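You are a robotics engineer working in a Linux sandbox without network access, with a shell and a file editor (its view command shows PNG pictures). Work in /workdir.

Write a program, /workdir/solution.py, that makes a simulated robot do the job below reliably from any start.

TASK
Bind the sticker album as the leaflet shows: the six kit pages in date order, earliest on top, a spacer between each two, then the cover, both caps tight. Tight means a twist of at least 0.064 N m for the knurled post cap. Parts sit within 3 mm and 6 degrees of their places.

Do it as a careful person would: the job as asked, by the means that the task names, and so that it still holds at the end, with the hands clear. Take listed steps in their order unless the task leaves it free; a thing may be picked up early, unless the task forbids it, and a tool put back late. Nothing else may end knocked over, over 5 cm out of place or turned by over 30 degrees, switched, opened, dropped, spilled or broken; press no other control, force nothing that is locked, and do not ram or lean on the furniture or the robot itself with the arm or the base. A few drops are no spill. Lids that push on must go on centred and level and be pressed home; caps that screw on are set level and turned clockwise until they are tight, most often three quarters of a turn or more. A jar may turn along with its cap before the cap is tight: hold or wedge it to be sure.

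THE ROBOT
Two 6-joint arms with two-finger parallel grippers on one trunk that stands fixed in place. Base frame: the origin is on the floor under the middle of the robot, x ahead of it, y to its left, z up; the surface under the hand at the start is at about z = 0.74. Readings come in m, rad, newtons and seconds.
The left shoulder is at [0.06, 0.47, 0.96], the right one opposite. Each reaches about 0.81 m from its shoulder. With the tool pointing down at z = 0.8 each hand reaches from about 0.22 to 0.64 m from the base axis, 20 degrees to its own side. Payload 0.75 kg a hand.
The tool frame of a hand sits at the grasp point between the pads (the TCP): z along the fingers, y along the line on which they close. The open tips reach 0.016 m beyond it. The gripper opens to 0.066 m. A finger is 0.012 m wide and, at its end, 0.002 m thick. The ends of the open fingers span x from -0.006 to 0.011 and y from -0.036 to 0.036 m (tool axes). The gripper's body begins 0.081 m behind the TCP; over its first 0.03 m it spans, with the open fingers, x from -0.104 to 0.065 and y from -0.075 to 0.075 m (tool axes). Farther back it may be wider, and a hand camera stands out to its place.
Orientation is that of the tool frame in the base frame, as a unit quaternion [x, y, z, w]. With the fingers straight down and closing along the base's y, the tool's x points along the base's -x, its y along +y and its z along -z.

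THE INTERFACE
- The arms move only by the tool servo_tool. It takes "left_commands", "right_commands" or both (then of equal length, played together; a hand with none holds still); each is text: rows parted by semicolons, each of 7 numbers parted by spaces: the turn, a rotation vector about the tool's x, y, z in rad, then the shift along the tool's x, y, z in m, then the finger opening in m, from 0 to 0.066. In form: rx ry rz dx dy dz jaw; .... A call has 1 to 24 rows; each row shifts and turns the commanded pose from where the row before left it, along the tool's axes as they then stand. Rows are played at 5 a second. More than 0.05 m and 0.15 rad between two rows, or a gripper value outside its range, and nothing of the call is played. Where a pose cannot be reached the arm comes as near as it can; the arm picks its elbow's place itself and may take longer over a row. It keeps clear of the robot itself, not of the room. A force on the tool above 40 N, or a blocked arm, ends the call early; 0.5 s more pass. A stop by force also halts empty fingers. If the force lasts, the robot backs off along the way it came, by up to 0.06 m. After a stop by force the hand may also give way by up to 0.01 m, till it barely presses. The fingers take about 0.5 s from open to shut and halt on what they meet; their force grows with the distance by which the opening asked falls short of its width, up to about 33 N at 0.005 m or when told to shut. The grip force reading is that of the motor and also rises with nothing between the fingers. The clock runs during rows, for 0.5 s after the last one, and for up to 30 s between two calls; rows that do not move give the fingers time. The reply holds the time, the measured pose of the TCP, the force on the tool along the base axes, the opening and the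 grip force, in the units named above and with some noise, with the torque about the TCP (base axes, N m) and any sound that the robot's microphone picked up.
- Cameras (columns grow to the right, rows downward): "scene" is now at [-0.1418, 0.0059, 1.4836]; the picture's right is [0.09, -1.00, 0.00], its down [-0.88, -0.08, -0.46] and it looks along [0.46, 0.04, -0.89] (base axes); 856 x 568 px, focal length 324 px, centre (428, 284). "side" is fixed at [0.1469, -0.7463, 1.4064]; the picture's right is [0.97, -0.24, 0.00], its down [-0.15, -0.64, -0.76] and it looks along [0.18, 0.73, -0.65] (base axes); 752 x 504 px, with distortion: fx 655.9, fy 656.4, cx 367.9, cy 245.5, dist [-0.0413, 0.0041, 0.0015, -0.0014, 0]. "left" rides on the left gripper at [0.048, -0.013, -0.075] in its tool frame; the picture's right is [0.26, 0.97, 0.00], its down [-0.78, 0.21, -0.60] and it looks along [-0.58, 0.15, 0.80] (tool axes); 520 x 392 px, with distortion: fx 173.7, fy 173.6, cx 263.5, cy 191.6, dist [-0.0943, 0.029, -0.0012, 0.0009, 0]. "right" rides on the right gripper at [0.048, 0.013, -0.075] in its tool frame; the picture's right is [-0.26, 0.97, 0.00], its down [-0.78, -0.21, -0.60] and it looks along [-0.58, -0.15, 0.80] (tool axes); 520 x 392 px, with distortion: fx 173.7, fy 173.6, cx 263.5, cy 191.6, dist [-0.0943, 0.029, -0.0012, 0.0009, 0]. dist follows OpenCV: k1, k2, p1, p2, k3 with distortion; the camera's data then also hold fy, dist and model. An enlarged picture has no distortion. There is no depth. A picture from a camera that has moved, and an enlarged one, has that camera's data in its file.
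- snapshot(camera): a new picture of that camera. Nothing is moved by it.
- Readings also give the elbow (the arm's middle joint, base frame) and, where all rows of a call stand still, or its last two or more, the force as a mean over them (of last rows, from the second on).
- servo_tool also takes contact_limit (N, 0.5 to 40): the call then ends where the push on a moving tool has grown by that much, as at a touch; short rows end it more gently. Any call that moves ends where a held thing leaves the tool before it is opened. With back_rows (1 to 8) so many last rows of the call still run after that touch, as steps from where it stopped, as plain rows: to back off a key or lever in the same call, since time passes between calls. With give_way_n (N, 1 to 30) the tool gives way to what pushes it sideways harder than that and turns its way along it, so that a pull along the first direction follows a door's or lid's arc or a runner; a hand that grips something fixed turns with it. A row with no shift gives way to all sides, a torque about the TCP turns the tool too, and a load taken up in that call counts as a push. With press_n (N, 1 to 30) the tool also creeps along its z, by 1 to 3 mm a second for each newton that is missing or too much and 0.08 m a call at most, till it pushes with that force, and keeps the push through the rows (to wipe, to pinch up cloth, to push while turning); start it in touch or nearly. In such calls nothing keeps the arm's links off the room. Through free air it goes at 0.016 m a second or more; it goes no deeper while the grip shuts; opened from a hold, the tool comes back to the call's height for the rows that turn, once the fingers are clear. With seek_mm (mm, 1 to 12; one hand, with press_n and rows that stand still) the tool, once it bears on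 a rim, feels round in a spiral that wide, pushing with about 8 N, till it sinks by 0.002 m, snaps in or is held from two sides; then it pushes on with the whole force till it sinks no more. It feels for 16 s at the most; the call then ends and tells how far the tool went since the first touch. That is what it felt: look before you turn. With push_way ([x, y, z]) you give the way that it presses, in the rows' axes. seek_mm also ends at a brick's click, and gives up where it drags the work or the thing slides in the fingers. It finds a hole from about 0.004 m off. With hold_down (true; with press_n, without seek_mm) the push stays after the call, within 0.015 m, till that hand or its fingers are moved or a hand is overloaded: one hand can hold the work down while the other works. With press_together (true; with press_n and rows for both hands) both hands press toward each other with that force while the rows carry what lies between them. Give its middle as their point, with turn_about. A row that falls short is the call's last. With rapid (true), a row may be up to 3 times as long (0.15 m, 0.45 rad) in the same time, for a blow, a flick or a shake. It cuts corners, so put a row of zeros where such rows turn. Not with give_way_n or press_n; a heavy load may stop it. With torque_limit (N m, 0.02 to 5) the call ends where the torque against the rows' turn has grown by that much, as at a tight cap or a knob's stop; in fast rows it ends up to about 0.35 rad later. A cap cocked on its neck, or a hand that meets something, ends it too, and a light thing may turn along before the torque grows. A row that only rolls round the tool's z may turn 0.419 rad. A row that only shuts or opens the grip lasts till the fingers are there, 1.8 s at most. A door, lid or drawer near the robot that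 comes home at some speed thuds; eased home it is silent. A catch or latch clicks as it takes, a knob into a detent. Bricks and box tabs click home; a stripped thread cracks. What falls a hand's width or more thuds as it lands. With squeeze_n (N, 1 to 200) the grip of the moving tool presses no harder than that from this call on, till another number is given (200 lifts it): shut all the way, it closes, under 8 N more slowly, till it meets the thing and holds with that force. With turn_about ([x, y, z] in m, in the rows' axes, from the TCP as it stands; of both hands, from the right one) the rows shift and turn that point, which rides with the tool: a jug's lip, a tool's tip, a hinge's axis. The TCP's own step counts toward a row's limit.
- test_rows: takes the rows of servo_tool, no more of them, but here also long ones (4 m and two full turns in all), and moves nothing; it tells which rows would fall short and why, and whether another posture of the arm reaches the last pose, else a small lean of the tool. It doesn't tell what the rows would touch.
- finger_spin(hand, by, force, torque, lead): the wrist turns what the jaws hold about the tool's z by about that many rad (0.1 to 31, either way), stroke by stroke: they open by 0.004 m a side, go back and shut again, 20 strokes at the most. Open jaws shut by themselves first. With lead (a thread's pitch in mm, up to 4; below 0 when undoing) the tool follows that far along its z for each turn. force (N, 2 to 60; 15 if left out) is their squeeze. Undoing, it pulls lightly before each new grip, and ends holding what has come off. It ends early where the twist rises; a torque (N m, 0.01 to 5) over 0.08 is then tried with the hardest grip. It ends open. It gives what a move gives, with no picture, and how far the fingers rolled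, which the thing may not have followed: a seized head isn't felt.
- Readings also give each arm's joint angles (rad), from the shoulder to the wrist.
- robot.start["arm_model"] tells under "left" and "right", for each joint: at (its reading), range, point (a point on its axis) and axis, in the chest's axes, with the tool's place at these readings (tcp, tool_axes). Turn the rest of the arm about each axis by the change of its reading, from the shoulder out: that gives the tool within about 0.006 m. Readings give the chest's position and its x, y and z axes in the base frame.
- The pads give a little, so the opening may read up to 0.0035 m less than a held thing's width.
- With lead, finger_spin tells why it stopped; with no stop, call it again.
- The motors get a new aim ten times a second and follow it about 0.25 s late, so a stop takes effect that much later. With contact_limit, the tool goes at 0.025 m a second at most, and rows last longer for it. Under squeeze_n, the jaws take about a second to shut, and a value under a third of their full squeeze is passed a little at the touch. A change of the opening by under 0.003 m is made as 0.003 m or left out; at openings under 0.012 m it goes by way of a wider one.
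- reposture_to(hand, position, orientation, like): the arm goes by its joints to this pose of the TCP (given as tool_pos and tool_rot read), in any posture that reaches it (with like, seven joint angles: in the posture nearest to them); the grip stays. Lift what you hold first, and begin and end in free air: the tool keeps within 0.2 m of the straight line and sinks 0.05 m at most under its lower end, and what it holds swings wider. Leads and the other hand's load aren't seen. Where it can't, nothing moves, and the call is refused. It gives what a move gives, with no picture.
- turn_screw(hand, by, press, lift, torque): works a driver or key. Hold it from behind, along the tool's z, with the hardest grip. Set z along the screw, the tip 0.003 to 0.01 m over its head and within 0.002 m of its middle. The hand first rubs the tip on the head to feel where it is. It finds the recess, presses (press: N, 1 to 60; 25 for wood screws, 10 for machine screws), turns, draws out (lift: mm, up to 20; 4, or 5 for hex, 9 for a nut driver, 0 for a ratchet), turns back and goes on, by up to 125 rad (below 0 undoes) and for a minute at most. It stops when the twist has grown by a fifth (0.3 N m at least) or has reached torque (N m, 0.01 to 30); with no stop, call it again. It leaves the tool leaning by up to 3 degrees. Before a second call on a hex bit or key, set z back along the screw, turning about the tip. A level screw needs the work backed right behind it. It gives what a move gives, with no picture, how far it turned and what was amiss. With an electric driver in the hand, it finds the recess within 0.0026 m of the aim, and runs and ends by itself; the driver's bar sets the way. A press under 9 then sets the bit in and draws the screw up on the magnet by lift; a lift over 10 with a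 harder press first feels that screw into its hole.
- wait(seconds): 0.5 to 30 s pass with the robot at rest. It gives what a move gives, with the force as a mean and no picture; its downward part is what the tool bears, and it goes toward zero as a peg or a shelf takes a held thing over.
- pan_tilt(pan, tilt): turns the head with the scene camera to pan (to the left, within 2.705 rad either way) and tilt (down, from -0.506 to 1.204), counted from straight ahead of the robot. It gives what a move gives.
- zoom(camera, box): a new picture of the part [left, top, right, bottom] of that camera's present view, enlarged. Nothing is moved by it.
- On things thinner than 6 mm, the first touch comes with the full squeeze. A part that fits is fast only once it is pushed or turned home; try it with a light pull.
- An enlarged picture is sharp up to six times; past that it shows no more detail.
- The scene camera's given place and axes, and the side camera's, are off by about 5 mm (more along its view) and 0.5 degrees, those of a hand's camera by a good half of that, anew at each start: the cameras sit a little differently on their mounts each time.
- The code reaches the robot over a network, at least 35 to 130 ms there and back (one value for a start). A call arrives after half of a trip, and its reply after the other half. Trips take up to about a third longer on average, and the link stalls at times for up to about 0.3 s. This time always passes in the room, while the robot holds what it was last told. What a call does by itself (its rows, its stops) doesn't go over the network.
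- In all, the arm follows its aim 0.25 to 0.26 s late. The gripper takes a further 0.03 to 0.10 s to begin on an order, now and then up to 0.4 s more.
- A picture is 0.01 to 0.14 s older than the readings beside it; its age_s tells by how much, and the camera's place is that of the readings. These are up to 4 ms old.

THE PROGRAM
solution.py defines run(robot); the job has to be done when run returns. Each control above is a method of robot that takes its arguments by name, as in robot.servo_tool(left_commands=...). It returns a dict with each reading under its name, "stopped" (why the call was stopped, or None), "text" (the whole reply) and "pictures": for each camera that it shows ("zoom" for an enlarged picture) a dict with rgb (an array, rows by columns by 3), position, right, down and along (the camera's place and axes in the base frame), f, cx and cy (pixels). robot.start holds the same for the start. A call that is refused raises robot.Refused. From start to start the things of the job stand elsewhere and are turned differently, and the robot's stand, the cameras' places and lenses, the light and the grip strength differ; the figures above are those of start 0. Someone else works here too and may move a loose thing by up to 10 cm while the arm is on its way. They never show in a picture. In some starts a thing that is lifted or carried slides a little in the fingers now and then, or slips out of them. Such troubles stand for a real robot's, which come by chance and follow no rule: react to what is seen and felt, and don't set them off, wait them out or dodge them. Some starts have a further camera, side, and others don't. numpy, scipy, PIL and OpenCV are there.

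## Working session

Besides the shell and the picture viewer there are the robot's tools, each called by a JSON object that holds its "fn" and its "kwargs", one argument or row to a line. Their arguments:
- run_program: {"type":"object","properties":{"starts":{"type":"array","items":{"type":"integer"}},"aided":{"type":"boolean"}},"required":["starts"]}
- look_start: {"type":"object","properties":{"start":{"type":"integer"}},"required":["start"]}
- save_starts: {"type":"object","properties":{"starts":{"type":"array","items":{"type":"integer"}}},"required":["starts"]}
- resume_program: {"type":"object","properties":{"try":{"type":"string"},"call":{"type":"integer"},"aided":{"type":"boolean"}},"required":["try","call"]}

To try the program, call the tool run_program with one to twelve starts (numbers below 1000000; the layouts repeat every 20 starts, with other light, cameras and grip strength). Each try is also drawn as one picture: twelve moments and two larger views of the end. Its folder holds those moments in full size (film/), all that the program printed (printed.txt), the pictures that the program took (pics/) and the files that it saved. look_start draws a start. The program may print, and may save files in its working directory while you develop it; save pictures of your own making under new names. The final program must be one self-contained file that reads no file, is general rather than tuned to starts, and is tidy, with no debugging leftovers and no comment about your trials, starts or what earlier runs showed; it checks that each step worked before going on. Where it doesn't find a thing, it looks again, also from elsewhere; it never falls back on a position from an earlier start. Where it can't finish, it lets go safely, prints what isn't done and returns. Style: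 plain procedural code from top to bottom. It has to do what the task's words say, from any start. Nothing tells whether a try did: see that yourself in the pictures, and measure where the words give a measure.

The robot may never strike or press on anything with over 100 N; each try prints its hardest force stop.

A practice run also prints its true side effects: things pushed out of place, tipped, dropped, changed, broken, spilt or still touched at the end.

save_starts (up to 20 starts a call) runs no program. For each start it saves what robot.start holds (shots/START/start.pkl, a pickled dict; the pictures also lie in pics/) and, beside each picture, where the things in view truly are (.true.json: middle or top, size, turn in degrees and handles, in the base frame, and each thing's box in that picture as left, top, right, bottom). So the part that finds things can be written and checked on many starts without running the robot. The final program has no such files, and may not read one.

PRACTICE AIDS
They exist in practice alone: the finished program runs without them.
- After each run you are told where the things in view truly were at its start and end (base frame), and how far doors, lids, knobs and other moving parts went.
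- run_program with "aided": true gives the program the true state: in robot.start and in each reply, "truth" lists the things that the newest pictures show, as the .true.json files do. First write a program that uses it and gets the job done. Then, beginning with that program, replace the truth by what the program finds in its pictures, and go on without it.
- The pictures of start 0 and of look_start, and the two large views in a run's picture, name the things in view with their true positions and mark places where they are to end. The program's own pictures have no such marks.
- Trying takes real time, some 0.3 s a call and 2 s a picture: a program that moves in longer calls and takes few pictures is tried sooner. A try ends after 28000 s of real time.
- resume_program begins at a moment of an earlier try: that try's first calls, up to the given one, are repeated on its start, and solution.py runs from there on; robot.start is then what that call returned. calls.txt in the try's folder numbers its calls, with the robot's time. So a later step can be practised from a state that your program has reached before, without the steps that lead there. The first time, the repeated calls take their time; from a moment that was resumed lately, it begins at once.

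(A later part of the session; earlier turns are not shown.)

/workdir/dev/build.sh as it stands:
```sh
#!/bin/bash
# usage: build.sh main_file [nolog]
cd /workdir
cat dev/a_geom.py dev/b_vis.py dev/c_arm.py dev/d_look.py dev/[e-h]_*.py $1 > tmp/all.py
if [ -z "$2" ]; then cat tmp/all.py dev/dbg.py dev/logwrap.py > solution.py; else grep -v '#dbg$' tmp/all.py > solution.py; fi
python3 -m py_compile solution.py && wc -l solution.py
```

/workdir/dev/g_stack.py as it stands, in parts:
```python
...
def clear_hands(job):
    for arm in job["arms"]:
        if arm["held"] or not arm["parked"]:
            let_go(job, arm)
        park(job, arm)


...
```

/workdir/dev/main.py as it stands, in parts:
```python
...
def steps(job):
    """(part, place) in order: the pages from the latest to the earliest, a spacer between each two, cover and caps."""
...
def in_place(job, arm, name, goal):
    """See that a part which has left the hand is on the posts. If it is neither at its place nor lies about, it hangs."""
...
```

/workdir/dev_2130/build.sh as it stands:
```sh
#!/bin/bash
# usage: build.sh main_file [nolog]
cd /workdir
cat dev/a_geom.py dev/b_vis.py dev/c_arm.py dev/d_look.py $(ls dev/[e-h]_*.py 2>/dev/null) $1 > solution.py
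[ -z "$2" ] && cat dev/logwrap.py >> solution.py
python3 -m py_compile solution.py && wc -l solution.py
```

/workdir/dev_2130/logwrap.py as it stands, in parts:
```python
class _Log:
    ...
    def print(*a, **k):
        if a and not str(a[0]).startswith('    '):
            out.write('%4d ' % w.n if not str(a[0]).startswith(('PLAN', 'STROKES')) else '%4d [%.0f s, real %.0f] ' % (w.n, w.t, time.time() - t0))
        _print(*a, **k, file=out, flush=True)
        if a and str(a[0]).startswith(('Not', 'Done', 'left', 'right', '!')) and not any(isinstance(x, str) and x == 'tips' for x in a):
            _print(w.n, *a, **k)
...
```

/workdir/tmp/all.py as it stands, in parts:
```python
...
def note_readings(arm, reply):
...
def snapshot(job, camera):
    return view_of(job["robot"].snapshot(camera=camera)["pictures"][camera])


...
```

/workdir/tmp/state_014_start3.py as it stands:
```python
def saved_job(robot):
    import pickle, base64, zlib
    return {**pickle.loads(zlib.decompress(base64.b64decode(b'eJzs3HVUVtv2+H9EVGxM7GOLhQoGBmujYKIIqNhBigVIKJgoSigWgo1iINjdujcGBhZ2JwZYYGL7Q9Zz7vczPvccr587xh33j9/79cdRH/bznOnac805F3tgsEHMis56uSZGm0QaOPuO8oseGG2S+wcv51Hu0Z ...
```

```bash
cd /workdir; cat dev/e_hand.py dev/f_plan.py dev/h_caps.py; cat dev/state.py dev/dbg.py dev/logwrap.py
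```

```text
# ---------------------------------------------------------------- the hand cameras

def finger_edges(width):
    """The outline of both fingertips in the tips frame: end, far inner edge and near outer edge."""
    rows = []
    for side in (-1, 1):
        near, far = (np.array([x, side * width / 2 / MM, 0]) for x in (5.07, -5.07))
        for start, way, into in ((near, far - near, (0, 0, -1)), (far, 14 * np.array([-0.351, side * 0.098, -1]), (1, 0, 0)),
                                 (near + (0, side * 1.6, 0), 8 * np.array([0.197, side * 0.448, -1]), (-1, 0, 0))):
            rows += [np.r_[(start + way * share) * MM, way * 0.1 * MM, into, WOOD_EDGE] for share in (0.25, 0.5, 0.75)]
    return np.array(rows)


def find_fingertips(job, arm):
    """Measure where the fingertips lie before the hand's camera, whose mount is known only roughly."""
    step_to(job, arm, arm["q"])
    job["wide"][arm["name"]] = snapshot(job, arm["name"])
    arm["mount"] = inv(arm["read"]) @ job["wide"][arm["name"]]["read"]
    for opening in (0.045, 0.030, 0.056):
        set_jaw(job, arm, opening)
        edges = finger_edges(arm["width"])
        guess = inv(arm["mount"]) @ arm["tips"]
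        view = zoom(job, arm["name"], apply(guess, corners((-0.022, 0.016, -0.012 - opening / 2, 0.012 + opening / 2), -0.004)))
        fits = [fit_edges([view], edges, guess @ flat(x, y, 0), [0.004] * 3 + [0.3 * DEG] * 3, (0.004, 0.002, 0.001), guess)
                for x in (0, -0.003, 0.003) for y in (0, -0.003, 0.003)]
        T, _, _, fitted = max(fits, key=lambda fit: fit[3].sum())
        print(arm["name"], "tips", fitted.sum(), (arm["mount"] @ T)[:3, 3] / MM, rotvec(arm["mount"] @ T) / DEG)  #dbg
        if fitted.mean() > 0.75:
            arm["tips"] = arm["mount"] @ T
            return
    raise Unfinished("the %s fingertips were not seen" % arm["name"])


def lying(job):
    """(name, pose) of all that lies on the board."""
    return [("back", job["back"]), *job["bound"].items(), *job["parts"].items()]


def board_colours(job):
    """Points scattered over the board and round it, and the colours that they should have."""
    spots = np.random.default_rng(0).uniform((-0.19, -0.39, 0), (0.19, 0.39, 0), (14000, 3))
    on_mat = (abs(spots[:, :2]) < MAT_HALF).all(1)
    points, colours = apply(job["board"], spots), np.where(on_mat[:, None], MAT, WOOD).astype(np.float32)
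    for name, T in lying(job):
        local = apply(inv(T), points) / MM
        colour = paint(name, local[:, 0], local[:, 1])
        painted = ~np.isnan(colour[:, 0])
        colours[painted], points[painted, 2] = colour[painted], T[2, 3] + OUTLINE[kind_of(name)][4] * MM
    return points, colours


def colour_guess(job, view, camera, pivot, blockers):
    """The pivot's rough pose in the camera's frame, from the colours of all that lies on the board."""
    points, colours = board_colours(job)
    near = np.random.default_rng(1).random(len(points)) < (0.15 / np.linalg.norm(points - camera[:3, 3], axis=1)) ** 2
    use = near & in_picture(view, project(view, apply(inv(camera), points)), -20) & ~hidden(points, camera[:3, 3], blockers)
    return search_colours(view, apply(inv(pivot), points[use][:1500]), colours[use][:1500], inv(camera) @ pivot,
                          np.array([0.007] * 3 + [3 * DEG] * 3))[0]


def look(job, arm):
    """Take a picture with the hand's camera and learn from the board in it where the hand truly is.

    Gives whether the board was made out, by edges that run both ways.
    """
    view = job["wide"][arm["name"]] = snapshot(job, arm["name"])
    arm["read"] = view["read"] @ inv(arm["mount"])
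    camera = camera_of(arm)
    pivot = pose(tips_of(arm)[:3, 3])
    blockers = [(kind_of(name), T) for name, T in lying(job)]
    if arm["held"]:
        blockers.append((kind_of(arm["held"]), tips_of(arm) @ arm["grip"]))
    edges = np.vstack(job["marks"] + [moved_edges(T, EDGES[kind_of(name)]) for name, T in job["parts"].items()
                                      if abs(T[2, 3] - MAT_Z - RISER) < 1e-4])
    edges = moved_edges(inv(pivot), edges[~hidden(edges[:, :3], camera[:3, 3], blockers)])
    edges = edges[in_picture(view, project(view, apply(inv(camera) @ pivot, edges[:, :3])), -40)]
    across = abs(edges[:, 6]) > abs(edges[:, 7])
    A = error_map(arm, arm["q"])[:3]
    unsure = np.sqrt(np.trace(A @ arm["doubt"] @ A.T)) > 0.002
    expected = inv(camera) @ pivot
    guess = expected if arm["known"] else colour_guess(job, view, camera, pivot, blockers)
    best, best_score, best_share = None, 0, 0
    for x, y in sorted([(x, y) for x in (0, -0.006, 0.006) for y in (0, -0.006, 0.006)], key=np.linalg.norm):
        T, doubt, shown, fitted = fit_edges([view], edges, guess @ flat(x, y, 0), [0.005] * 3 + [2 * DEG] * 3, (0.004, 0.002, 0.0012), guess)
        share = min((fitted & way).sum() / ((shown & way).sum() + 6) for way in (across, ~across))
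        score = share + 2 * fitted.sum() / (shown.sum() + 12) - (not unsure) * np.linalg.norm(gap(T, guess)[:3]) / 0.04
        if score > best_score:
            best, best_score, best_share = (pivot @ inv(T) @ inv(arm["mount"]), doubt), score, share
            note = ((x, y), [(int((shown & way).sum()), int((fitted & way).sum())) for way in (across, ~across)])  #dbg
        if best_share > (0.6 if unsure else 0.45):
            break
    print("  look", arm["name"], "%.2f" % best_share, unsure, best and note, "moved", best and (gap(best[0] @ arm["tips"], tips_of(arm)) / UNITS).round(1), "sd", best and (np.sqrt(np.diag(best[1])) / UNITS).round(2))  #dbg
    if best_share > 0.3:
        learn_error(arm, best[0], 4 * best[1] + np.diag([0.1 * MM] * 3 + [0.03 * DEG] * 3) ** 2)
    return best_share > 0.3


def search(job, wanted):
    """Look for a part that the scene camera misses with the hands' cameras, from over each half of the board."""
    for arm in job["arms"]:
        park(job, arm)
    for arm, side in zip(job["arms"], (1, -1)):
        move(job, arm, job["board"] @ pose((-0.1, 0.15 * side, 0.22), leaning(0, 12 * DEG)))
        look(job, arm)
        views = board_pictures(job, arm["name"], camera_of(arm))
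        T = fit_board(job, views, camera_of(arm), [0.005] * 3 + [DEG] * 3)
        park(job, arm)
        if T is not None:
            found = find_parts(job, views, job["board"] @ inv(T))
            job["parts"].update({name: U for name, U in found.items() if name.split()[0] == wanted})


def fit_near(views, camera, name, T, spread, pivot=0.0):
    """Pose of a part that lies or is held about at T, seen from close by, and the share of its edges that fit.

    The spread is that of shifts along the part's axes and of turns about the point at x = pivot.
    """
    kind, offset = kind_of(name), flat(pivot, 0, 0)
    guess = inv(camera) @ T @ offset
    if kind in ("spacer", "cap"):
        edges, reaches, views = EDGES["shaded spacer" if kind == "spacer" else kind], (0.0012, 0.0008, 0.0005), views[-1:]
        upward = np.cross(inv(guess)[:3, 3], (0, 1, 0))
        variant = np.array([0, 1.7 * MM, 0, 0, 0, 0] if spread[1] > MM else [0, 0, 0, 0, 1.7 * spread[4], 0])
        starts = [guess @ pose(shift * upward / np.linalg.norm(upward) + way * variant[:3], way * variant[3:])
                  for shift in np.linspace(-0.005, 0.005, 19) for way in (0, -1, 1)]
    else:
        edges, reaches = EDGES[kind], (0.002, 0.001, 0.0007)
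        x0, x1, y0, y1, top = OUTLINE[kind]
        spots = np.random.default_rng(0).uniform((x0, y0, top), (x1, y1, top), (1000, 3))
        colours = paint(name, spots[:, 0], spots[:, 1])
        painted = ~np.isnan(colours[:, 0])
        starts = [guess, search_colours(views[0], apply(inv(offset), spots[painted] * MM), colours[painted], guess, np.array(spread), 10)[0]]
    fits = [fit_edges(views, moved_edges(inv(offset), edges), start, spread, reaches, guess) for start in starts]
    U, _, shown, fitted = max(fits, key=lambda fit: fit[3].sum())
    return camera @ U @ inv(offset), fitted.sum() / max(shown.sum(), 0.4 * len(edges))

# ---------------------------------------------------------------- what each arm can reach

GRIPPER = np.array([[x, y, z] for x in np.linspace(-0.104, 0.065, 9) for y in np.linspace(-0.075, 0.075, 7)
                    for z in (-0.097, -0.127)] + [[x, 0, z] for x in (-0.04, 0.04) for z in (-0.16, -0.2, -0.24)])
GRIP_PLACES = {"spacer": (0, -3), "page": (-70, -85, -100, -115), "cover": (-65, -80, -95, -110)}


def strain(job, arm, tips, exact=False):
    """For each of a stack of poses: zero if easy, growing toward the limits of reach and room, infinite beyond.

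    An arm that is nearly stretched moves unevenly, which counts for more where the work has to be exact.
    """
    wrist = (tips @ inv(arm["tips"]) @ (0, 0, -0.1997, 1))[:, :3] - arm["error"][12:15] - arm["points"][1]
    distance = np.linalg.norm(wrist, axis=1)
    ahead = wrist * (1, 1, 0) / np.hypot(*wrist[:, :2].T)[:, None]
    forearm_slope = np.arccos(np.minimum(distance / 0.6058, 1)) - np.arcsin(wrist[:, 2] / distance)
    wrist_bend = np.arctan2(-tips[:, 2, 2], (tips[:, :3, 2] * ahead).sum(1)) - forearm_slope
    wrist_roll = abs(np.arctan2((tips[:, :3, 1] * ahead).sum(1), np.cross(ahead, tips[:, :3, 1])[:, 2]))
    points = GRIPPER @ np.swapaxes(tips[:, :3, :3], 1, 2) + tips[:, None, :3, 3]
    x, y, z = np.moveaxis(apply(inv(job["back"]), points), -1, 0)
    album = max([T[2, 3] - MAT_Z for T in job["bound"].values()], default=0)
    board = z - np.where(inside(OUTLINE["back"], x / MM, y / MM, 10), album, 0.006)
    platform = np.maximum(points[..., 0] - 0.18, points[..., 2] - 0.835)
    leaflet = 0.87 * (0.066 + 0.565 * z - x)
    room = np.minimum(board, np.minimum(platform, leaflet)).min(1)
    cost = (np.maximum(distance - 0.56, 0) / 0.02) ** 2 + (np.maximum(0.03 - room, 0) / 0.015) ** 2
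    cost += (np.maximum(28 * DEG - wrist_bend, 0) / (8 * DEG)) ** 2 + 0.25 * wrist_roll ** 2
    cost += (np.maximum(distance - (0.572 if exact else 0.584), 0) / (0.006 if exact else 0.003)) ** 2
    turned = (tips[:, 1, 1] < -0.1) | (wrist_roll > 158 * DEG)
    return np.where((distance < WRIST_REACH) & (room > 0.008) & (wrist_bend > 8 * DEG) & ~turned, cost, np.inf)


def cap_grip(pitch):
    """The fingertips' pose on a cap: the pads' middle on its axis, the tips clear of what it stands on."""
    return pose((0, 0, 0.0095 + 0.002 * np.sin(pitch)), leaning(0, pitch)) @ pose((0, 0, 0.0055))


def grips(name):
    """Ways to take a part: the fingertips' poses in its frame, and how awkward each is."""
    if kind_of(name) == "cap":
        pitches = np.arange(0, 49, 3)
        return np.array([cap_grip(pitch * DEG) for pitch in pitches]), (pitches / 20) ** 2
    places = GRIP_PLACES[kind_of(name)]
    choices = [(x, pitch) for x in places for pitch in range(0, 49, 3)]
    return (np.array([pose((x * MM, 0, 0), leaning(0, pitch * DEG)) for x, pitch in choices]),
            np.array([((pitch - 10) / 15) ** 2 + ((x - places[0]) / (4 if places[0] == 0 else 30)) ** 2 for x, pitch in choices]))


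def grip_strain(job, arm, T, poses, exact=False):
    return np.maximum(strain(job, arm, T @ poses, exact), strain(job, arm, raised(T, 0.035) @ poses, exact))


def floor_under(job, name, T, poses, margin=2):
    """For each grip on a part at T, the height of the highest thing on which the open fingers would come down."""
    side = OUTLINE[kind_of(name)][3]
    pads = np.array([[x, way * (side + y), 0] for x in (-10, -2, 6) for y in (1, 5, 9) for way in (-1, 1)]) * MM
    points = apply(T, poses[:, None, :3, 3] * (1, 0, 0) + pads)
    floor = np.full(len(poses), MAT_Z)
    for other, U in lying(job):
        if other != name:
            outline, local = OUTLINE[kind_of(other)], apply(inv(U), points)
            top = apply(U, local * (1, 1, 0) + (0, 0, outline[4] * MM))[..., 2]
            floor = np.maximum(floor, (top * inside(outline, local[..., 0] / MM, local[..., 1] / MM, margin)).max(1))
    return floor


def cramping(job, name, T, poses, margin=2):
    """For each grip: much if something is in the fingers' way, some if leaning fingertips can't get below a thin part."""
    room = apply(T, poses[:, :3, 3] * (1, 0, 0))[:, 2] - floor_under(job, name, T, poses, margin)
    lean = np.maximum(np.arccos(-poses[:, 2, 2]) - 30 * DEG, 0) / (3 * DEG)
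    return 40.0 * (room < -0.002) + lean ** 2 * (room < 0.003) * (kind_of(name) != "cap")


def faces(name, T):
    """The poses that stand for the same placing of a part."""
    if kind_of(name) == "cap":
        return [flat(*T[:3, 3], yaw * DEG) for yaw in sorted(range(-90, 91, 15), key=abs)]
    return sorted([T, T @ flat(0, 0, 0, np.pi)], key=lambda U: -U[0, 0]) if kind_of(name) == "spacer" else [T]


def resting_places(job, names):
    """Where such a part can wait for another grip: (cost, pose, the part that lies there now), on a riser or on the mat."""
    kind = kind_of(names[0])
    x0, x1, y0, y1, _ = OUTLINE[kind]
    outline = np.array([[x, y, 0] for x in np.linspace(x0, x1, 2 + (x1 - x0) // 10) for y in np.linspace(y0, y1, 7)]) * MM
    middle = flat(-(x0 + x1) / 2 * MM, 0, 0)
    spots = np.array([job["board"] @ flat(x, y, 0, yaw * DEG) @ middle for x in np.arange(-0.151, -0.04, 0.004)
                      for y in np.arange(-0.2, 0.2, 0.01) for yaw in (0, -20, 20, -45, 45, -80, 80, -90, 90)])
    others = [thing for thing in lying(job) if [thing[0]] != names]
    points = outline @ np.swapaxes(spots[:, :3, :3], 1, 2) + spots[:, None, :3, 3]
    spots = spots[~(covered(points, 0.005, others + job["risers"]) | (points[..., 0] < 0.195)).any(1)]
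    places = [(11, T, None) for T in spots[::1 + len(spots) // 300]]
    for first, T in job["risers"]:
        if kind_of(first) == kind:
            for yaw in range(-60, 61, 10) if kind == "spacer" else (0,):
                place = faces(first, T)[0] @ flat(0, 0, 0, yaw * DEG)
                there = [thing[0] for thing in others if covered(apply(place, outline), 0.005, [thing]).any()]
                if len(there) < 2:
                    places.append((7 + abs(yaw) / 40, place, (there or [None])[0]))
    return places


def plan_carry(job, names, goal):
    """Choose among these parts, the arms and the grips: (name, arm, its pose, grip, where to, whether that is the goal).

    A part that no arm can bring straight to its goal goes first to a place from which one can.
    """
    poses, awkward = grips(names[0])
    arms = job["arms"]
    starts = [(name, k, T, awkward + grip_strain(job, arm, T, poses) + cramping(job, name, T, poses) + 8 * arm["misses"]["take"])
              for name in names for T in faces(name, job["parts"][name]) for k, arm in enumerate(arms)]
    goals = [min(faces(names[0], goal), key=lambda U: (awkward + grip_strain(job, arm, U, poses, True)).min()) for arm in arms]
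    ends = [grip_strain(job, arm, U, poses, True) + 4 * arm["misses"]["thread"] for arm, U in zip(arms, goals)]
    options = [(cost + ends[k], name, k, T, goals[k]) for name, k, T, cost in starts]
    if min(option[0].min() for option in options) > 7 + 9 * (kind_of(names[0]) == "cap"):
        for detour, place, owner in resting_places(job, names):
            tight = cramping(job, owner or (names[0] if len(names) == 1 else kind_of(names[0])), place, poses, 6)
            there = [grip_strain(job, arm, place, poses) + tight for arm in arms]
            onward = detour + min((awkward + a + b).min() for a, b in zip(there, ends))
            options += [(onward + cost + there[k], name, k, T, place) for name, k, T, cost in starts if owner in (None, name)]
    cost, name, k, T, target = min(options, key=lambda option: option[0].min())
    if cost.min() == np.inf:
        raise Setback("the %s lies out of reach" % names[0])
    grip = poses[cost.argmin()]
    print("PLAN", name, arms[k]["name"], "cost %.1f" % cost.min(), "x %.0f pitch %.0f" % (grip[0, 3] / MM, np.arccos(-grip[2, 2]) / DEG), "direct yaws %.0f %.0f d %.0f" % (yaw_of(T) / DEG, yaw_of(target) / DEG, 1000 * np.linalg.norm((at_height(target, MAT_Z + 0.036) @ grip @ inv(arms[k]["tips"]) @ (0, 0, -0.1997, 1))[:3] - arms[k]["error"][12:15] - arms[k]["points"][1])) if target is goals[k] else ((inv(job["board"]) @ target)[:3, 3].round(3), round(yaw_of(target) / DEG)))  #dbg
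    return name, arms[k], T, grip, target, target is goals[k]

# ---------------------------------------------------------------- the caps

CAP_OPENING = 0.030
CAP_SEAT, THREAD_LEAD, THREAD_TURNS = 32 * MM, 0.8 * MM, 4
SHORT_STROKE = 30 * DEG
PRESS = 4.5                      # N, down on a cap while it is turned
TIGHT = 0.064                    # N m


def plan_strokes(job, cap):
    """Choose how a hand swings round a cap's axis: the arm, its grip, the heading at which a stroke ends, its greatest angle."""
    yaws = np.arange(95, -96, -5) * DEG
    options = []
    for arm in job["arms"]:
        for pitch in np.arange(0, 49, 4) * DEG:
            poses = np.array([flat(*cap[:3, 3], yaw) @ cap_grip(pitch) for yaw in yaws])
            cost = strain(job, arm, poses, True)
            for first in range(len(yaws)):
                for last in range(first + 6, min(first + 31, len(yaws))):
                    worst = cost[first:last + 1].max()
                    options.append((30 / (last - first) + worst / 3 + pitch, arm, pitch, first, last, worst))
    cost, arm, pitch, first, last, worst = min(options, key=lambda option: option[0])
    if cost == np.inf:
        raise Unfinished("no hand can turn the cap")
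    print("STROKES", arm["name"], "pitch %.0f from %.0f to %.0f worst %.1f" % (pitch / DEG, yaws[first] / DEG, yaws[last] / DEG, worst))  #dbg
    return {"arm": arm, "cap": cap, "grip": cap_grip(pitch), "end": yaws[last], "longest": yaws[first] - yaws[last],
            "left": 2 * np.pi * THREAD_TURNS, "twists": []}


def cap_height(job, arm, cap):
    """How high the underside of the cap on a post stands above the board, seen with the hand's camera, or None."""
    for _ in range(2):
        look(job, arm)
        camera = camera_of(arm)
        T = flat(*cap[:3, 3], np.arctan2(*(cap[:3, 3] - camera[:3, 3])[1::-1]))
        U, share = fit_near(close_views(job, arm, "cap", T), camera, "cap", T, (0.001, 0.0012, 0.004, DEG, DEG, 0.1 * DEG))
        print("  cap %.2f" % share, (gap(U, at_height(T, MAT_Z)) / UNITS).round(2))  #dbg
        if share > 0.5 and np.linalg.norm(gap(U, T)[:2]) < 0.004:
            return U[2, 3] - MAT_Z
    return None


def cap_on_post(job, arm, seat):
    """Whether a cap stands on the post, seen from where the hand is or else from right over it."""
    cap = raised(seat, THREAD_TURNS * THREAD_LEAD)
    if cap_height(job, arm, cap):
        return True
    work = plan_strokes(job, cap)
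    go_over(job, work["arm"], axis_at(work, work["longest"] / 2) @ work["grip"], CAP_OPENING)
    return cap_height(job, work["arm"], cap) is not None


def axis_at(work, angle):
    """The cap's frame as the hand has to meet it, so far before the end of a stroke."""
    return flat(*work["cap"][:3, 3] + work["drift"] * (1 - angle / work["longest"]), work["end"] + angle)


def arc(work, grip, first, last):
    """Joint angles that swing the hand round the cap's axis from one angle to another."""
    path = [work["arm"]["q"]]
    for angle in np.linspace(first, last, int(abs(last - first) / (7.5 * DEG)) + 2):
        path.append(joints_at(work["arm"], axis_at(work, angle) @ grip, path[-1]))
    return path[1:]


def place_as_read(arm, tips):
    """Where the readings put the tool at a pose over the board; this follows the board if it slides."""
    return forward(arm, joints_at(arm, tips, arm["q"]))[0][:3, 3]


def swing_open(job, work, first, last):
    """Open the hand, swing it round the cap, and learn the joints' lag from where it ends."""
    arm = work["arm"]
    arm["jaw"] = CAP_OPENING
    path = arc(work, work["grip"], first, last)
    if not follow(job, arm, path[1:], grip_first=True):
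        arm["lag"] = arm["lag"] + 0.3 * np.clip(arm["q"] - path[-1], -0.02, 0.02) * (1 + np.outer([-1, 1], arm["way"])) / 2
    report("open", arm, axis_at(work, last) @ work["grip"])  #dbg


def stroke(job, work, angle):
    """Grip the cap and turn it clockwise. Gives the twist that is felt at the end, with the wrist's friction in it.

    The hand presses toward the album's middle all the while, which keeps the album down between its stops.
    """
    arm = work["arm"]
    arm["jaw"] = 0.0
    send(job, arm, [arm["aim"]], squeeze_n=200)
    if abs(arm["width"] - 2 * CAP_RADIUS + 0.001) > 0.003:
        raise Setback("the fingers missed the cap")
    report("shut", arm, axis_at(work, angle) @ work["grip"])  #dbg
    held = inv(axis_at(work, angle)) @ tips_of(arm)
    held[1, 3] = 0
    path = arc(work, held, angle, 0)
    toward = apply(job["back"], (-0.018, 0.005, 0)) - work["cap"][:3, 3] - (0, 0, CAP_HEIGHT / 2)
    push = PRESS * toward / -toward[2]
    follow(job, arm, path, push)
    twist = arm["torque"][2]
    report("turned", arm, axis_at(work, 0) @ held)  #dbg
    follow(job, arm, path[-1:], 0.4 * push)
    for each in job["arms"]:
        each["doubt"][[12, 13, 17], [12, 13, 17]] += np.array([0.4 * MM, 0.4 * MM, 0.1 * DEG]) ** 2
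    return twist


def turn_tight(job, work, seat):
    """Go down round the cap and turn it, stroke by stroke, until it is tight.

    Even the hardest grip slips on the cap long before its thread strips, so it is turned till the twist has grown
    and stays; near the thread's end the strokes are short, since the fingers creep off a cap on which they slip.
    """
    arm, longest, twists = work["arm"], work["longest"], work["twists"]
    work["drift"] = np.zeros(3)
    start = axis_at(work, longest) @ work["grip"]
    go_over(job, arm, start, CAP_OPENING)
    for clearance in (0.012, 0.0):
        sure_look(job, arm)
        settle(job, arm, raised(start, clearance))
    look(job, arm)
    swing_open(job, work, longest, 0)
    look(job, arm)
    grown, origin = np.zeros(3), place_as_read(arm, start)
    while work["left"] > -2 * SHORT_STROKE or grown.mean() < TIGHT:
        if work["left"] < -2 * np.pi:
            raise Unfinished("a cap does not get tight")
        angle = np.clip(work["left"] - 0.5 * SHORT_STROKE, SHORT_STROKE, longest)
        swing_open(job, work, 0, angle)
        if len(twists) % 2:
            look(job, arm)
            work["drift"][:2] = np.clip(origin - place_as_read(arm, start), -0.002, 0.002)[:2]
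        twists.append(stroke(job, work, angle))
        grown = np.array(twists[-3:]) - np.median(twists[:9])
        work["left"] -= angle
        work["cap"] = raised(seat, THREAD_LEAD * max(work["left"] / (2 * np.pi), 0))
        print("stroke %.2f turns left" % (work["left"] / 2 / np.pi), grown, work["drift"] / MM)  #dbg
    swing_open(job, work, 0, SHORT_STROKE)


def screw_down(job, seat):
    """Tighten the cap that sits on a post, and see that it has gone down to its seat."""
    work = plan_strokes(job, raised(seat, THREAD_TURNS * THREAD_LEAD))
    for _ in range(4):
        try:
            turn_tight(job, work, seat)
            break
        except (Setback, job["robot"].Refused) as trouble:
            print("Trying again:", trouble)
            clear_hands(job)
    else:
        raise Unfinished("a cap could not be turned")
    height = cap_height(job, work["arm"], seat)
    rise(job, work["arm"])
    if height and abs(height - CAP_SEAT) > 0.0018:
        raise Unfinished("a cap has not gone down to its seat")
"""state.py RUN [call]: replay a run with its own code, write the job as it was when call+1 was asked for to tmp/state_RUN.py"""
import sys,pickle,base64,zlib,io,contextlib; sys.path.insert(0,'/workdir/dev'); import replay
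run=sys.argv[1]; last=int(sys.argv[2]) if len(sys.argv)>2 else 10**9
G=replay.load_code(f'runs/{run}/solution.py'); F=replay.Fake(run); F.L=[e for e in F.L if e[0]<=last]
keep={}
park=G['park']
def p(job,arm): keep['job']=job; return park(job,arm)
G['park']=p; G['print']=lambda *a,**k:None
send=G['send']
def s(job,arm,aims,**o):
    if F.i>=len(F.L): raise replay.End()
    return send(job,arm,aims,**o)
G['send']=s
try: G['run'](F)
except replay.End: pass
job=dict(keep['job']); job.pop('robot')
import numpy as np
job['wide']={k:{**v,'rgb':np.zeros(v['rgb'].shape,np.uint8)} for k,v in job['wide'].items()}
print(F.i,len(F.L),list(job['parts']),list(job['bound']))
open(f'tmp/state_{run}.py','w').write('\n\ndef saved_job(robot):\n    import pickle, base64, zlib\n    return {**pickle.loads(zlib.decompress(base64.b64decode(%r))), "robot": robot}\n'%base64.b64encode(zlib.compress(pickle.dumps(job))))


UNITS = np.array([MM] * 3 + [DEG] * 3)
np.set_printoptions(suppress=True, precision=2, linewidth=200)


def report(what, arm, T):
    print("  " + what, (gap(tips_of(arm), T) / UNITS).round(1), arm["force"], arm["torque"], "%.1f" % (arm["width"] / MM))


class _Log:
    def __init__(s, robot):
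        s.r = robot; s.start = robot.start; s.Refused = robot.Refused; s.log = []; s.n = 0; s.t = 0
    def __getattr__(s, name):
        f = getattr(s.r, name)
        def g(**kw):
            s.n += 1
            r = f(**kw)
            s.t = r.get('time', s.t)
            s.truth = r.get('truth')
            import time
            s.log.append((s.n, name, kw, {'real': time.time(), **{k: v for k, v in r.items() if k != 'pictures'}}))
            return r
        return g
    def save(s):
        import pickle
        pickle.dump(({k: v for k, v in s.start.items() if k != 'pictures'}, s.log), open('log.pkl', 'wb'))


_run, _print = run, print


def run(robot):
    global print
    import traceback, time
    t0 = time.time()
    w = _Log(robot)
    out = open('debug.txt', 'w')
    def print(*a, **k):
        if a and not str(a[0]).startswith('    '):
            out.write('%4d ' % w.n if not str(a[0]).startswith(('PLAN', 'STROKES')) else '%4d [%.0f s, real %.0f] ' % (w.n, w.t, time.time() - t0))
        _print(*a, **k, file=out, flush=True)
        if a and str(a[0]).startswith(('Not', 'Done', 'left', 'right', '!')) and not any(isinstance(x, str) and x == 'tips' for x in a):
            _print(w.n, *a, **k)
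    try:
        _run(w)
    except Exception:
        _print(traceback.format_exc()[-700:])
    finally:
        out.write('END sim %.0f real %.0f' % (w.t, time.time() - t0))
        out.close()
        w.save()
```

```bash
cd /workdir; sed -n 136,152p runs/032_start3/calls.txt | cut -c1-140; python3 dev/state.py 032_start3 146; grep -n "" runs/032_start3/debug.txt | sed -n 95,135p | cut -c1-200
```

```text
136 203.4 s zoom
137 205.4 s reposture_to
138 206.5 s wait
139 206.6 s snapshot
140 206.8 s zoom
141 208.9 s servo_tool
142 209.9 s servo_tool
143 213.9 s servo_tool
144 214.0 s zoom
145 214.2 s zoom
146 214.3 s zoom
147 226.6 s servo_tool
148 226.7 s snapshot
149 228.0 s servo_tool
150 228.8 s reposture_to
151 229.9 s wait
152 230.1 s snapshot
146 146 ['cover', 'spacer 0', 'spacer 1', 'spacer 2', 'spacer 3', 'orange', 'red', 'blue', 'purple', 'brown', 'cap 0', 'cap 1'] ['green']
95: 140   grip 0.76 [ 0.  -0.  -0.   0.1 -0.1  0.1]
96: 140 TAP spacer 4 0 0.0045 [-0.4  0.6 35.   0.1  0.1  0.1] [-0.7  0.8 34.8  0.3 -0.   0.2] [0.3 1.6 0.8]
97: 144 SEATED spacer 0.35 [ 0.  -0.3 -3.6 -0.8 -0.  -0.1]
98: 146 cap score 0.66542757
99: 146 cap score 0.64312273
100: 146   parts cover [ 129. -132.    8.] [0. 0. 0.]; spacer 0 [-100. -210.    8.] [-0. -0.  0.]; spacer 1 [-100.  210.    8.] [   0.    0. -180.]; spacer 2 [-100.  300.    8.] [ 0. -0.  0.]; spacer 
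101: 148   look left 0.62 False ((0, 0), [(41, 37), (23, 18)]) moved [-0.3  0.2  0.1 -0.  -0.  -0. ] sd [0.23 0.12 0.16 0.07 0.17 0.05]
102: 152   look left 0.66 False ((0, 0), [(40, 36), (23, 19)]) moved [ 0.1 -0.1  0.3 -0.  -0.1 -0. ] sd [0.12 0.09 0.1  0.06 0.14 0.05]
103: 153   sunk [ 1.3 -4.3 16.1 -0.2 -1.  -0. ] extra 0.0 [-9.6  8.7 15.6]
104: 156 SEATED spacer 0.14 [ 0.   0.4 -3.   0.5 -0.1 -0.6]
105: 158 cap score 0.6617101
106: 158 cap score 0.6579926
107: 158   parts cover [ 129. -132.    8.] [0. 0. 0.]; spacer 0 [-100. -210.    8.] [-0. -0.  0.]; spacer 1 [-100.  210.    8.] [ 0. -0.  0.]; spacer 2 [-100.  300.    8.] [ 0. -0.  0.]; spacer 3 [-10
108: 158 [239 s, real 494] PLAN spacer 1 left cost 15.6 x -3 pitch 21 direct yaws 0 0 d 581
109: 160   look left 0.66 False ((0, 0), [(236, 160), (198, 143)]) moved [-0.  -0.2  0.4  0.   0.2  0. ] sd [0.05 0.07 0.07 0.02 0.04 0.02]
110: 164   look left 0.63 False ((0, 0), [(175, 116), (171, 111)]) moved [ 0.2  0.1 -0.2 -0.  -0.1 -0.1] sd [0.05 0.05 0.05 0.02 0.03 0.02]
111: 165   lying spacer 1 1.00 [ 0.  -0.   0.1  0.1 -0.4  0.1]
112: 165   over [ 2.9 -2.  17.4 -0.  -0.7 -0.1]
113: 169   look left 0.64 False ((0, 0), [(156, 108), (160, 107)]) moved [-0.2  0.  -0.1 -0.  -0.  -0. ] sd [0.05 0.05 0.05 0.02 0.03 0.02]
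114: 170   lying spacer 1 1.00 [ 0.   0.   0.   0.1 -0.3 -0. ]
115: 170   over [ 0.1 -0.5 11.3 -0.   0.1 -0. ]
116: 171   sunk [ 0.2 -0.4  0.7  0.  -0.2  0. ] extra 0.0 [ 0.6 -0.1  0.9]
117: 172   width 55.5
118: 174   look left 0.58 False ((0, 0), [(130, 79), (141, 95)]) moved [-0.1  0.1 -0.2  0.1 -0.   0. ] sd [0.06 0.09 0.06 0.03 0.04 0.03]
119: 175   grip 1.00 [ 0.  -0.   0.1 -0.3 -0.5  0.3]
120: 177   look left 0.72 False ((0, 0), [(61, 54), (41, 34)]) moved [-0.1 -0.1  0.5 -0.1  0.1  0. ] sd [0.13 0.08 0.09 0.04 0.13 0.02]
121: 178   grip 0.96 [ 0.1 -0.  -0.1  0.2 -0.   0.2]
122: 182   look left 0.70 False ((0, 0), [(53, 45), (37, 30)]) moved [ 0.3  0.2 -0.5 -0.  -0.1  0. ] sd [0.1  0.07 0.08 0.04 0.13 0.03]
123: 183   grip 0.98 [-0.1  0.   0.1 -0.   0.1 -0. ]
124: 186   lined False [-0.6  0.5 -0.8  0.1  0.4 -0.1]
125: 189   lined False [ 0.2 -0.6  0.2 -0.3 -0.2 -0.2]
126: 192   lined False [ 0.  -0.3 -0.5 -0.1 -0.1  0. ]
127: 193   look left 0.67 False ((0, 0), [(46, 41), (36, 28)]) moved [0.1 0.  0.3 0.  0.1 0. ] sd [0.09 0.07 0.09 0.04 0.13 0.03]
128: 194   grip 1.00 [-0.1  0.   0.1 -0.2  0.1 -0.2]
129: 194   lined True [-0.  -0.2 -0.4 -0.1  0.1 -0.3]
130: 197   look left 0.67 False ((0, 0), [(43, 41), (33, 26)]) moved [ 0.1 -0.1 -0.  -0.  -0.  -0. ] sd [0.08 0.06 0.08 0.04 0.13 0.03]
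131: 198   grip 0.89 [ 0.  -0.  -0.  -0.1  0.  -0. ]
132: 198 TAP spacer 1 0 0.0045 [-0.8  0.6 34.  -0.1  0.  -0.1] [-0.9  0.6 34.  -0.1  0.1 -0.3] [-2.4  3.3  0.3]
133: 202 SEATED spacer 0.80 [0.  0.2 2.8 0.4 0.2 0.3]
134: 204 cap score 0.66394055
135: 204 cap score 0.63940525
```

```bash
cd /workdir; cat > dev/exp16.py <<'EOF'


def run(robot):
    job = saved_job(robot)
    for arm in job["arms"]:
        note_readings(arm, robot.start) if arm["name"] + "_tool_pos" in robot.start else None
    job["wide"]["scene"] = snapshot(job, "scene")
    print("left", in_place(job, None, "spacer", steps(job)[1][1]))
    clear_hands(job)
EOF
cat dev/main.py tmp/state_032_start3.py dev/exp16.py > tmp/m.py; dev/build.sh tmp/m.py
```

```text
1663 solution.py
```

{"fn": "resume_program", "kwargs": {
  "try": "032_start3",
  "call": 146,
  "aided": true
}}

```text
start 3: the program ran to its end; ended at 246 s after 22 calls; force stops 0; side effects: none; picture: runs/033_start3/film.png
truly, at the start (base frame, m): green winter kit page middle [0.441, 0.3, 0.759], turned -90.0 degrees; spacer strip middle [0.29, 0.38, 0.758], turned -90.0 degrees; purple moon kit page middle [0.441, -0.14, 0.759], turned -90.0 degrees; spacer strip middle [0.29, 0.29, 0.758], turned -90.0 degrees; orange pumpkin kit page middle [0.441, 0.124, 0.759], turned -90.0 degrees; spacer strip middle [0.29, 0.2, 0.758], turned -90.0 degrees; brown acorn kit page middle [0.441, 0.388, 0.759], turned -90.0 degrees; spacer strip middle [0.29, -0.13, 0.758], turned -90.0 degrees; blue school kit page middle [0.441, -0.228, 0.759], turned -90.0 degrees; spacer strip middle [0.29, -0.22, 0.758], turned -90.0 degrees; red apple kit page middle [0.441, 0.212, 0.759], turned -90.0 degrees; album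 front cover middle [0.447, -0.052, 0.757], turned -90.0 degrees; knurled post cap middle [0.285, 0.071, 0.756], turned 90.0 degrees; knurled post cap middle [0.285, 0.001, 0.756], turned 90.0 degrees; album back cover middle [0.44, 0.036, 0.769], turned -90.0 degrees; album board middle [0.39, 0.08, 0.748], turned -90.0 degrees
truly, at the end (base frame, m): green winter kit page middle [0.44, 0.036, 0.754], turned -90.0 degrees; spacer strip middle [0.29, 0.38, 0.758], turned -90.0 degrees; purple moon kit page middle [0.441, -0.14, 0.759], turned -90.0 degrees; spacer strip middle [0.29, 0.29, 0.758], turned -90.0 degrees; orange pumpkin kit page middle [0.441, 0.124, 0.759], turned -90.0 degrees; spacer strip middle [0.519, 0.037, 0.755], turned -90.0 degrees; brown acorn kit page middle [0.441, 0.388, 0.759], turned -90.0 degrees; spacer strip middle [0.29, -0.13, 0.758], turned -90.0 degrees; blue school kit page middle [0.441, -0.228, 0.759], turned -90.0 degrees; spacer strip middle [0.29, -0.22, 0.758], turned -90.0 degrees; red apple kit page middle [0.441, 0.212, 0.759], turned -90.0 degrees; album front cover middle [0.447, -0.052, 0.757], turned -90.0 degrees; knurled post cap middle [0.285, 0.071, 0.756], turned 90.0 degrees; knurled post cap middle [0.285, 0.001, 0.756], turned 90.0 degrees
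22 left True
```

```bash
cd /workdir; cut -c1-200 runs/033_start3/debug.txt
```

```text
   2 SEATED spacer 0.36 [ 0.  -0.2 -3.8 -0.6  0.1 -0.2]
   4 cap score 0.66542757
   4 cap score 0.6579926
   4   parts cover [ 129. -132.    8.] [0. 0. 0.]; spacer 0 [-100. -210.    8.] [-0. -0.  0.]; spacer 1 [-100.  210.    8.] [   0.    0. -180.]; spacer 2 [-100.  300.    8.] [ 0. -0.  0.]; spacer 3 [-
   6   look left 0.58 False ((0, 0), [(37, 34), (20, 15)]) moved [ 0.   0.3  0.2 -0.1  0.2 -0.1] sd [0.22 0.14 0.19 0.1  0.17 0.06]
  10   look left 0.63 False ((0, 0), [(39, 35), (21, 17)]) moved [-0.2 -0.3 -0.1 -0.  -0.  -0. ] sd [0.14 0.1  0.11 0.07 0.15 0.05]
  14   look left 0.63 False ((0, 0), [(40, 36), (24, 19)]) moved [ 0.1 -0.   0.  -0.  -0.   0. ] sd [0.12 0.09 0.11 0.06 0.14 0.05]
  15   pressed [ 0.3 -0.2 26.1 -0.1 -0.2 -0.1] [0.7 0.2 2.6]
  16   pressed [-0.3  0.2 18.5  0.4  0.  -0.1] [-3.7  4.7  0.9]
  17   pressed [ 0.4 -0.5 12.6 -0.  -0.4 -0.1] [ 0.8 -1.5  1.3]
  18   pressed [ 0.6 -0.6  4.4  0.1 -0.2  0.1] [-3.8  3.9  2. ]
  19   pressed [ 1.  -1.1 -0.4 -0.2 -0.7 -0.2] [-1.3 -0.9  6.5]
  22 SEATED spacer 0.88 [ 0.   1.1 -0.2  0.1  0.2  0.6]
  22 left True
END sim 245 real 51
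```

View /workdir/runs/033_start3/film.png

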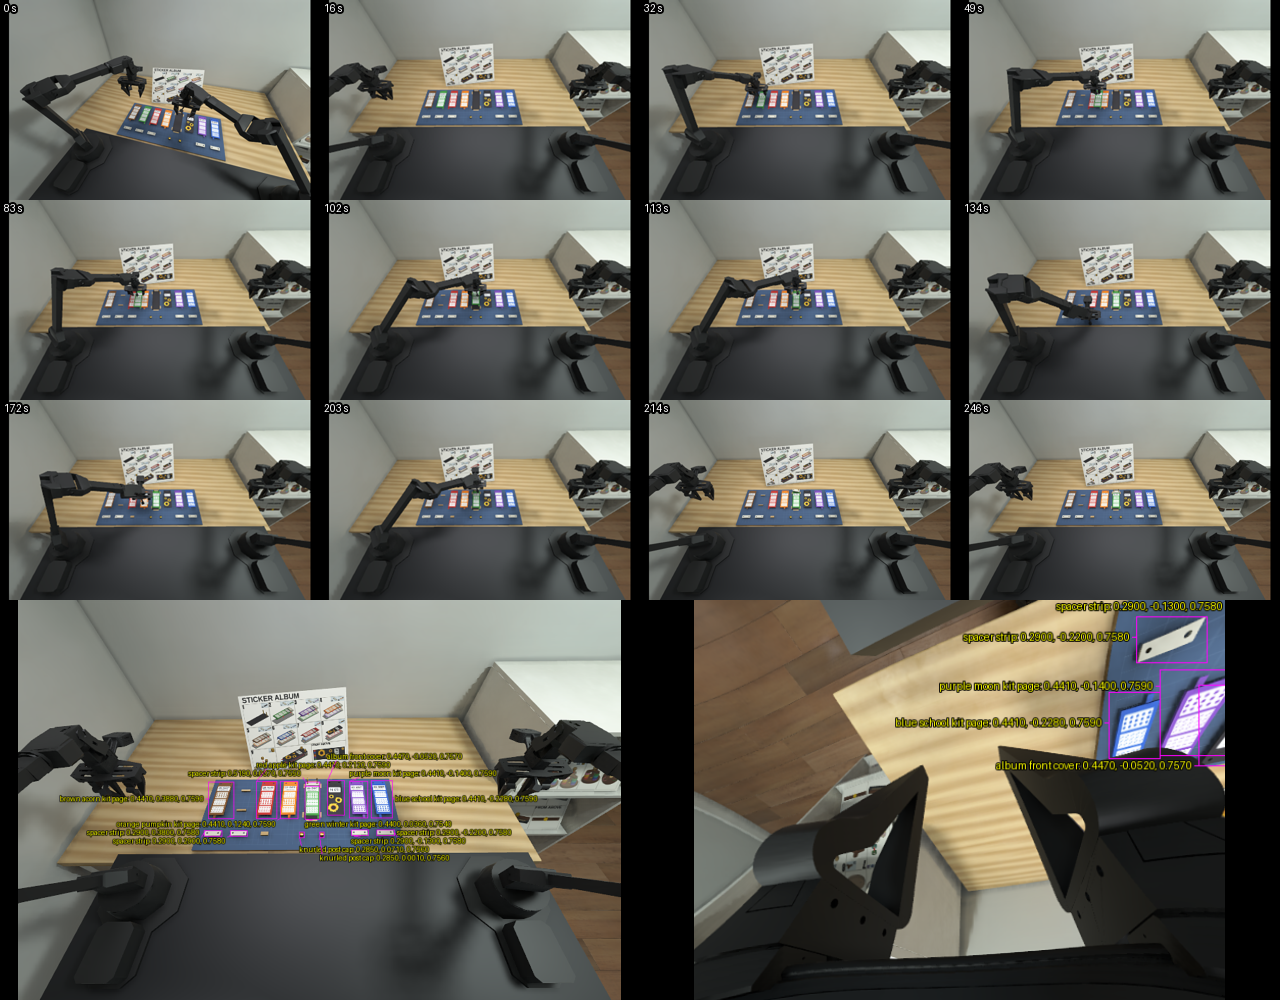

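```bash
cd /workdir; cat dev/capyaw.py; python3 dev/capyaw.py 030_start35 | cut -c1-170 | tail -60
```

```text
import pickle,sys
for run in sys.argv[1:]:
    st,L=pickle.load(open('/workdir/runs/%s/log.pkl'%run,'rb')); print('==',run)
    seq=[[],[]]; back=[]
    by=[x for x in st['truth'] if 'back' in x['name']][0]['centre']
    for n,name,kw,r in L:
        tr=r.get('truth') or []
        for x in tr:
            if 'cap' in x['name'] and 0.786<x['centre'][2]<0.7925:
                s=seq[int(x['centre'][1]<by[1]-0.003)]; v=(int(x['yaw']),round(x['centre'][2]*1000-749),x['tilt'])
                if not s or s[-1][1]!=v: s.append((n,v))
            if 'front' in x['name'] and 0.775<x['centre'][2]<0.785:
                v=(round((x['centre'][0]-by[0]-0.007)*1000),round((x['centre'][1]-by[1])*1000),round(x['centre'][2]*1000-777),int(x['yaw']+90),x['tilt'])
                if not back or back[-1][1]!=v: back.append((n,v))
    for s in seq: print(' '.join('%d:%d/%d'%(n,v[0],v[1]) for n,v in s))
    print(' '.join('%d:%s'%(n,','.join(map(str,v))) for n,v in back))
== 030_start35
818:-75/42 898:-76/43 899:-158/42 904:114/42 905:113/42 907:110/42 908:22/41 910:22/42 913:-65/41 917:-146/41 918:-145/41 922:135/41 923:136/41 925:135/41 926:59/41 931:-
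876:126/42 895:127/42 901:125/42 906:124/42 910:123/42 915:121/42 919:119/42 926:118/42 927:119/42 928:117/42 937:115/42 942:114/42 945:115/42 946:113/42 951:110/42 955:1
763:-1,0,0,0,0 897:0,0,0,0,0 898:-1,0,0,0,0 899:-3,-1,0,0,0 901:-2,-1,0,0,0 909:-2,0,0,0,0 910:-1,0,0,0,0 912:-3,0,0,0,0 913:-3,-1,0,0,0 914:-2,0,0,0,0 917:-3,-1,0,0,0 91
```

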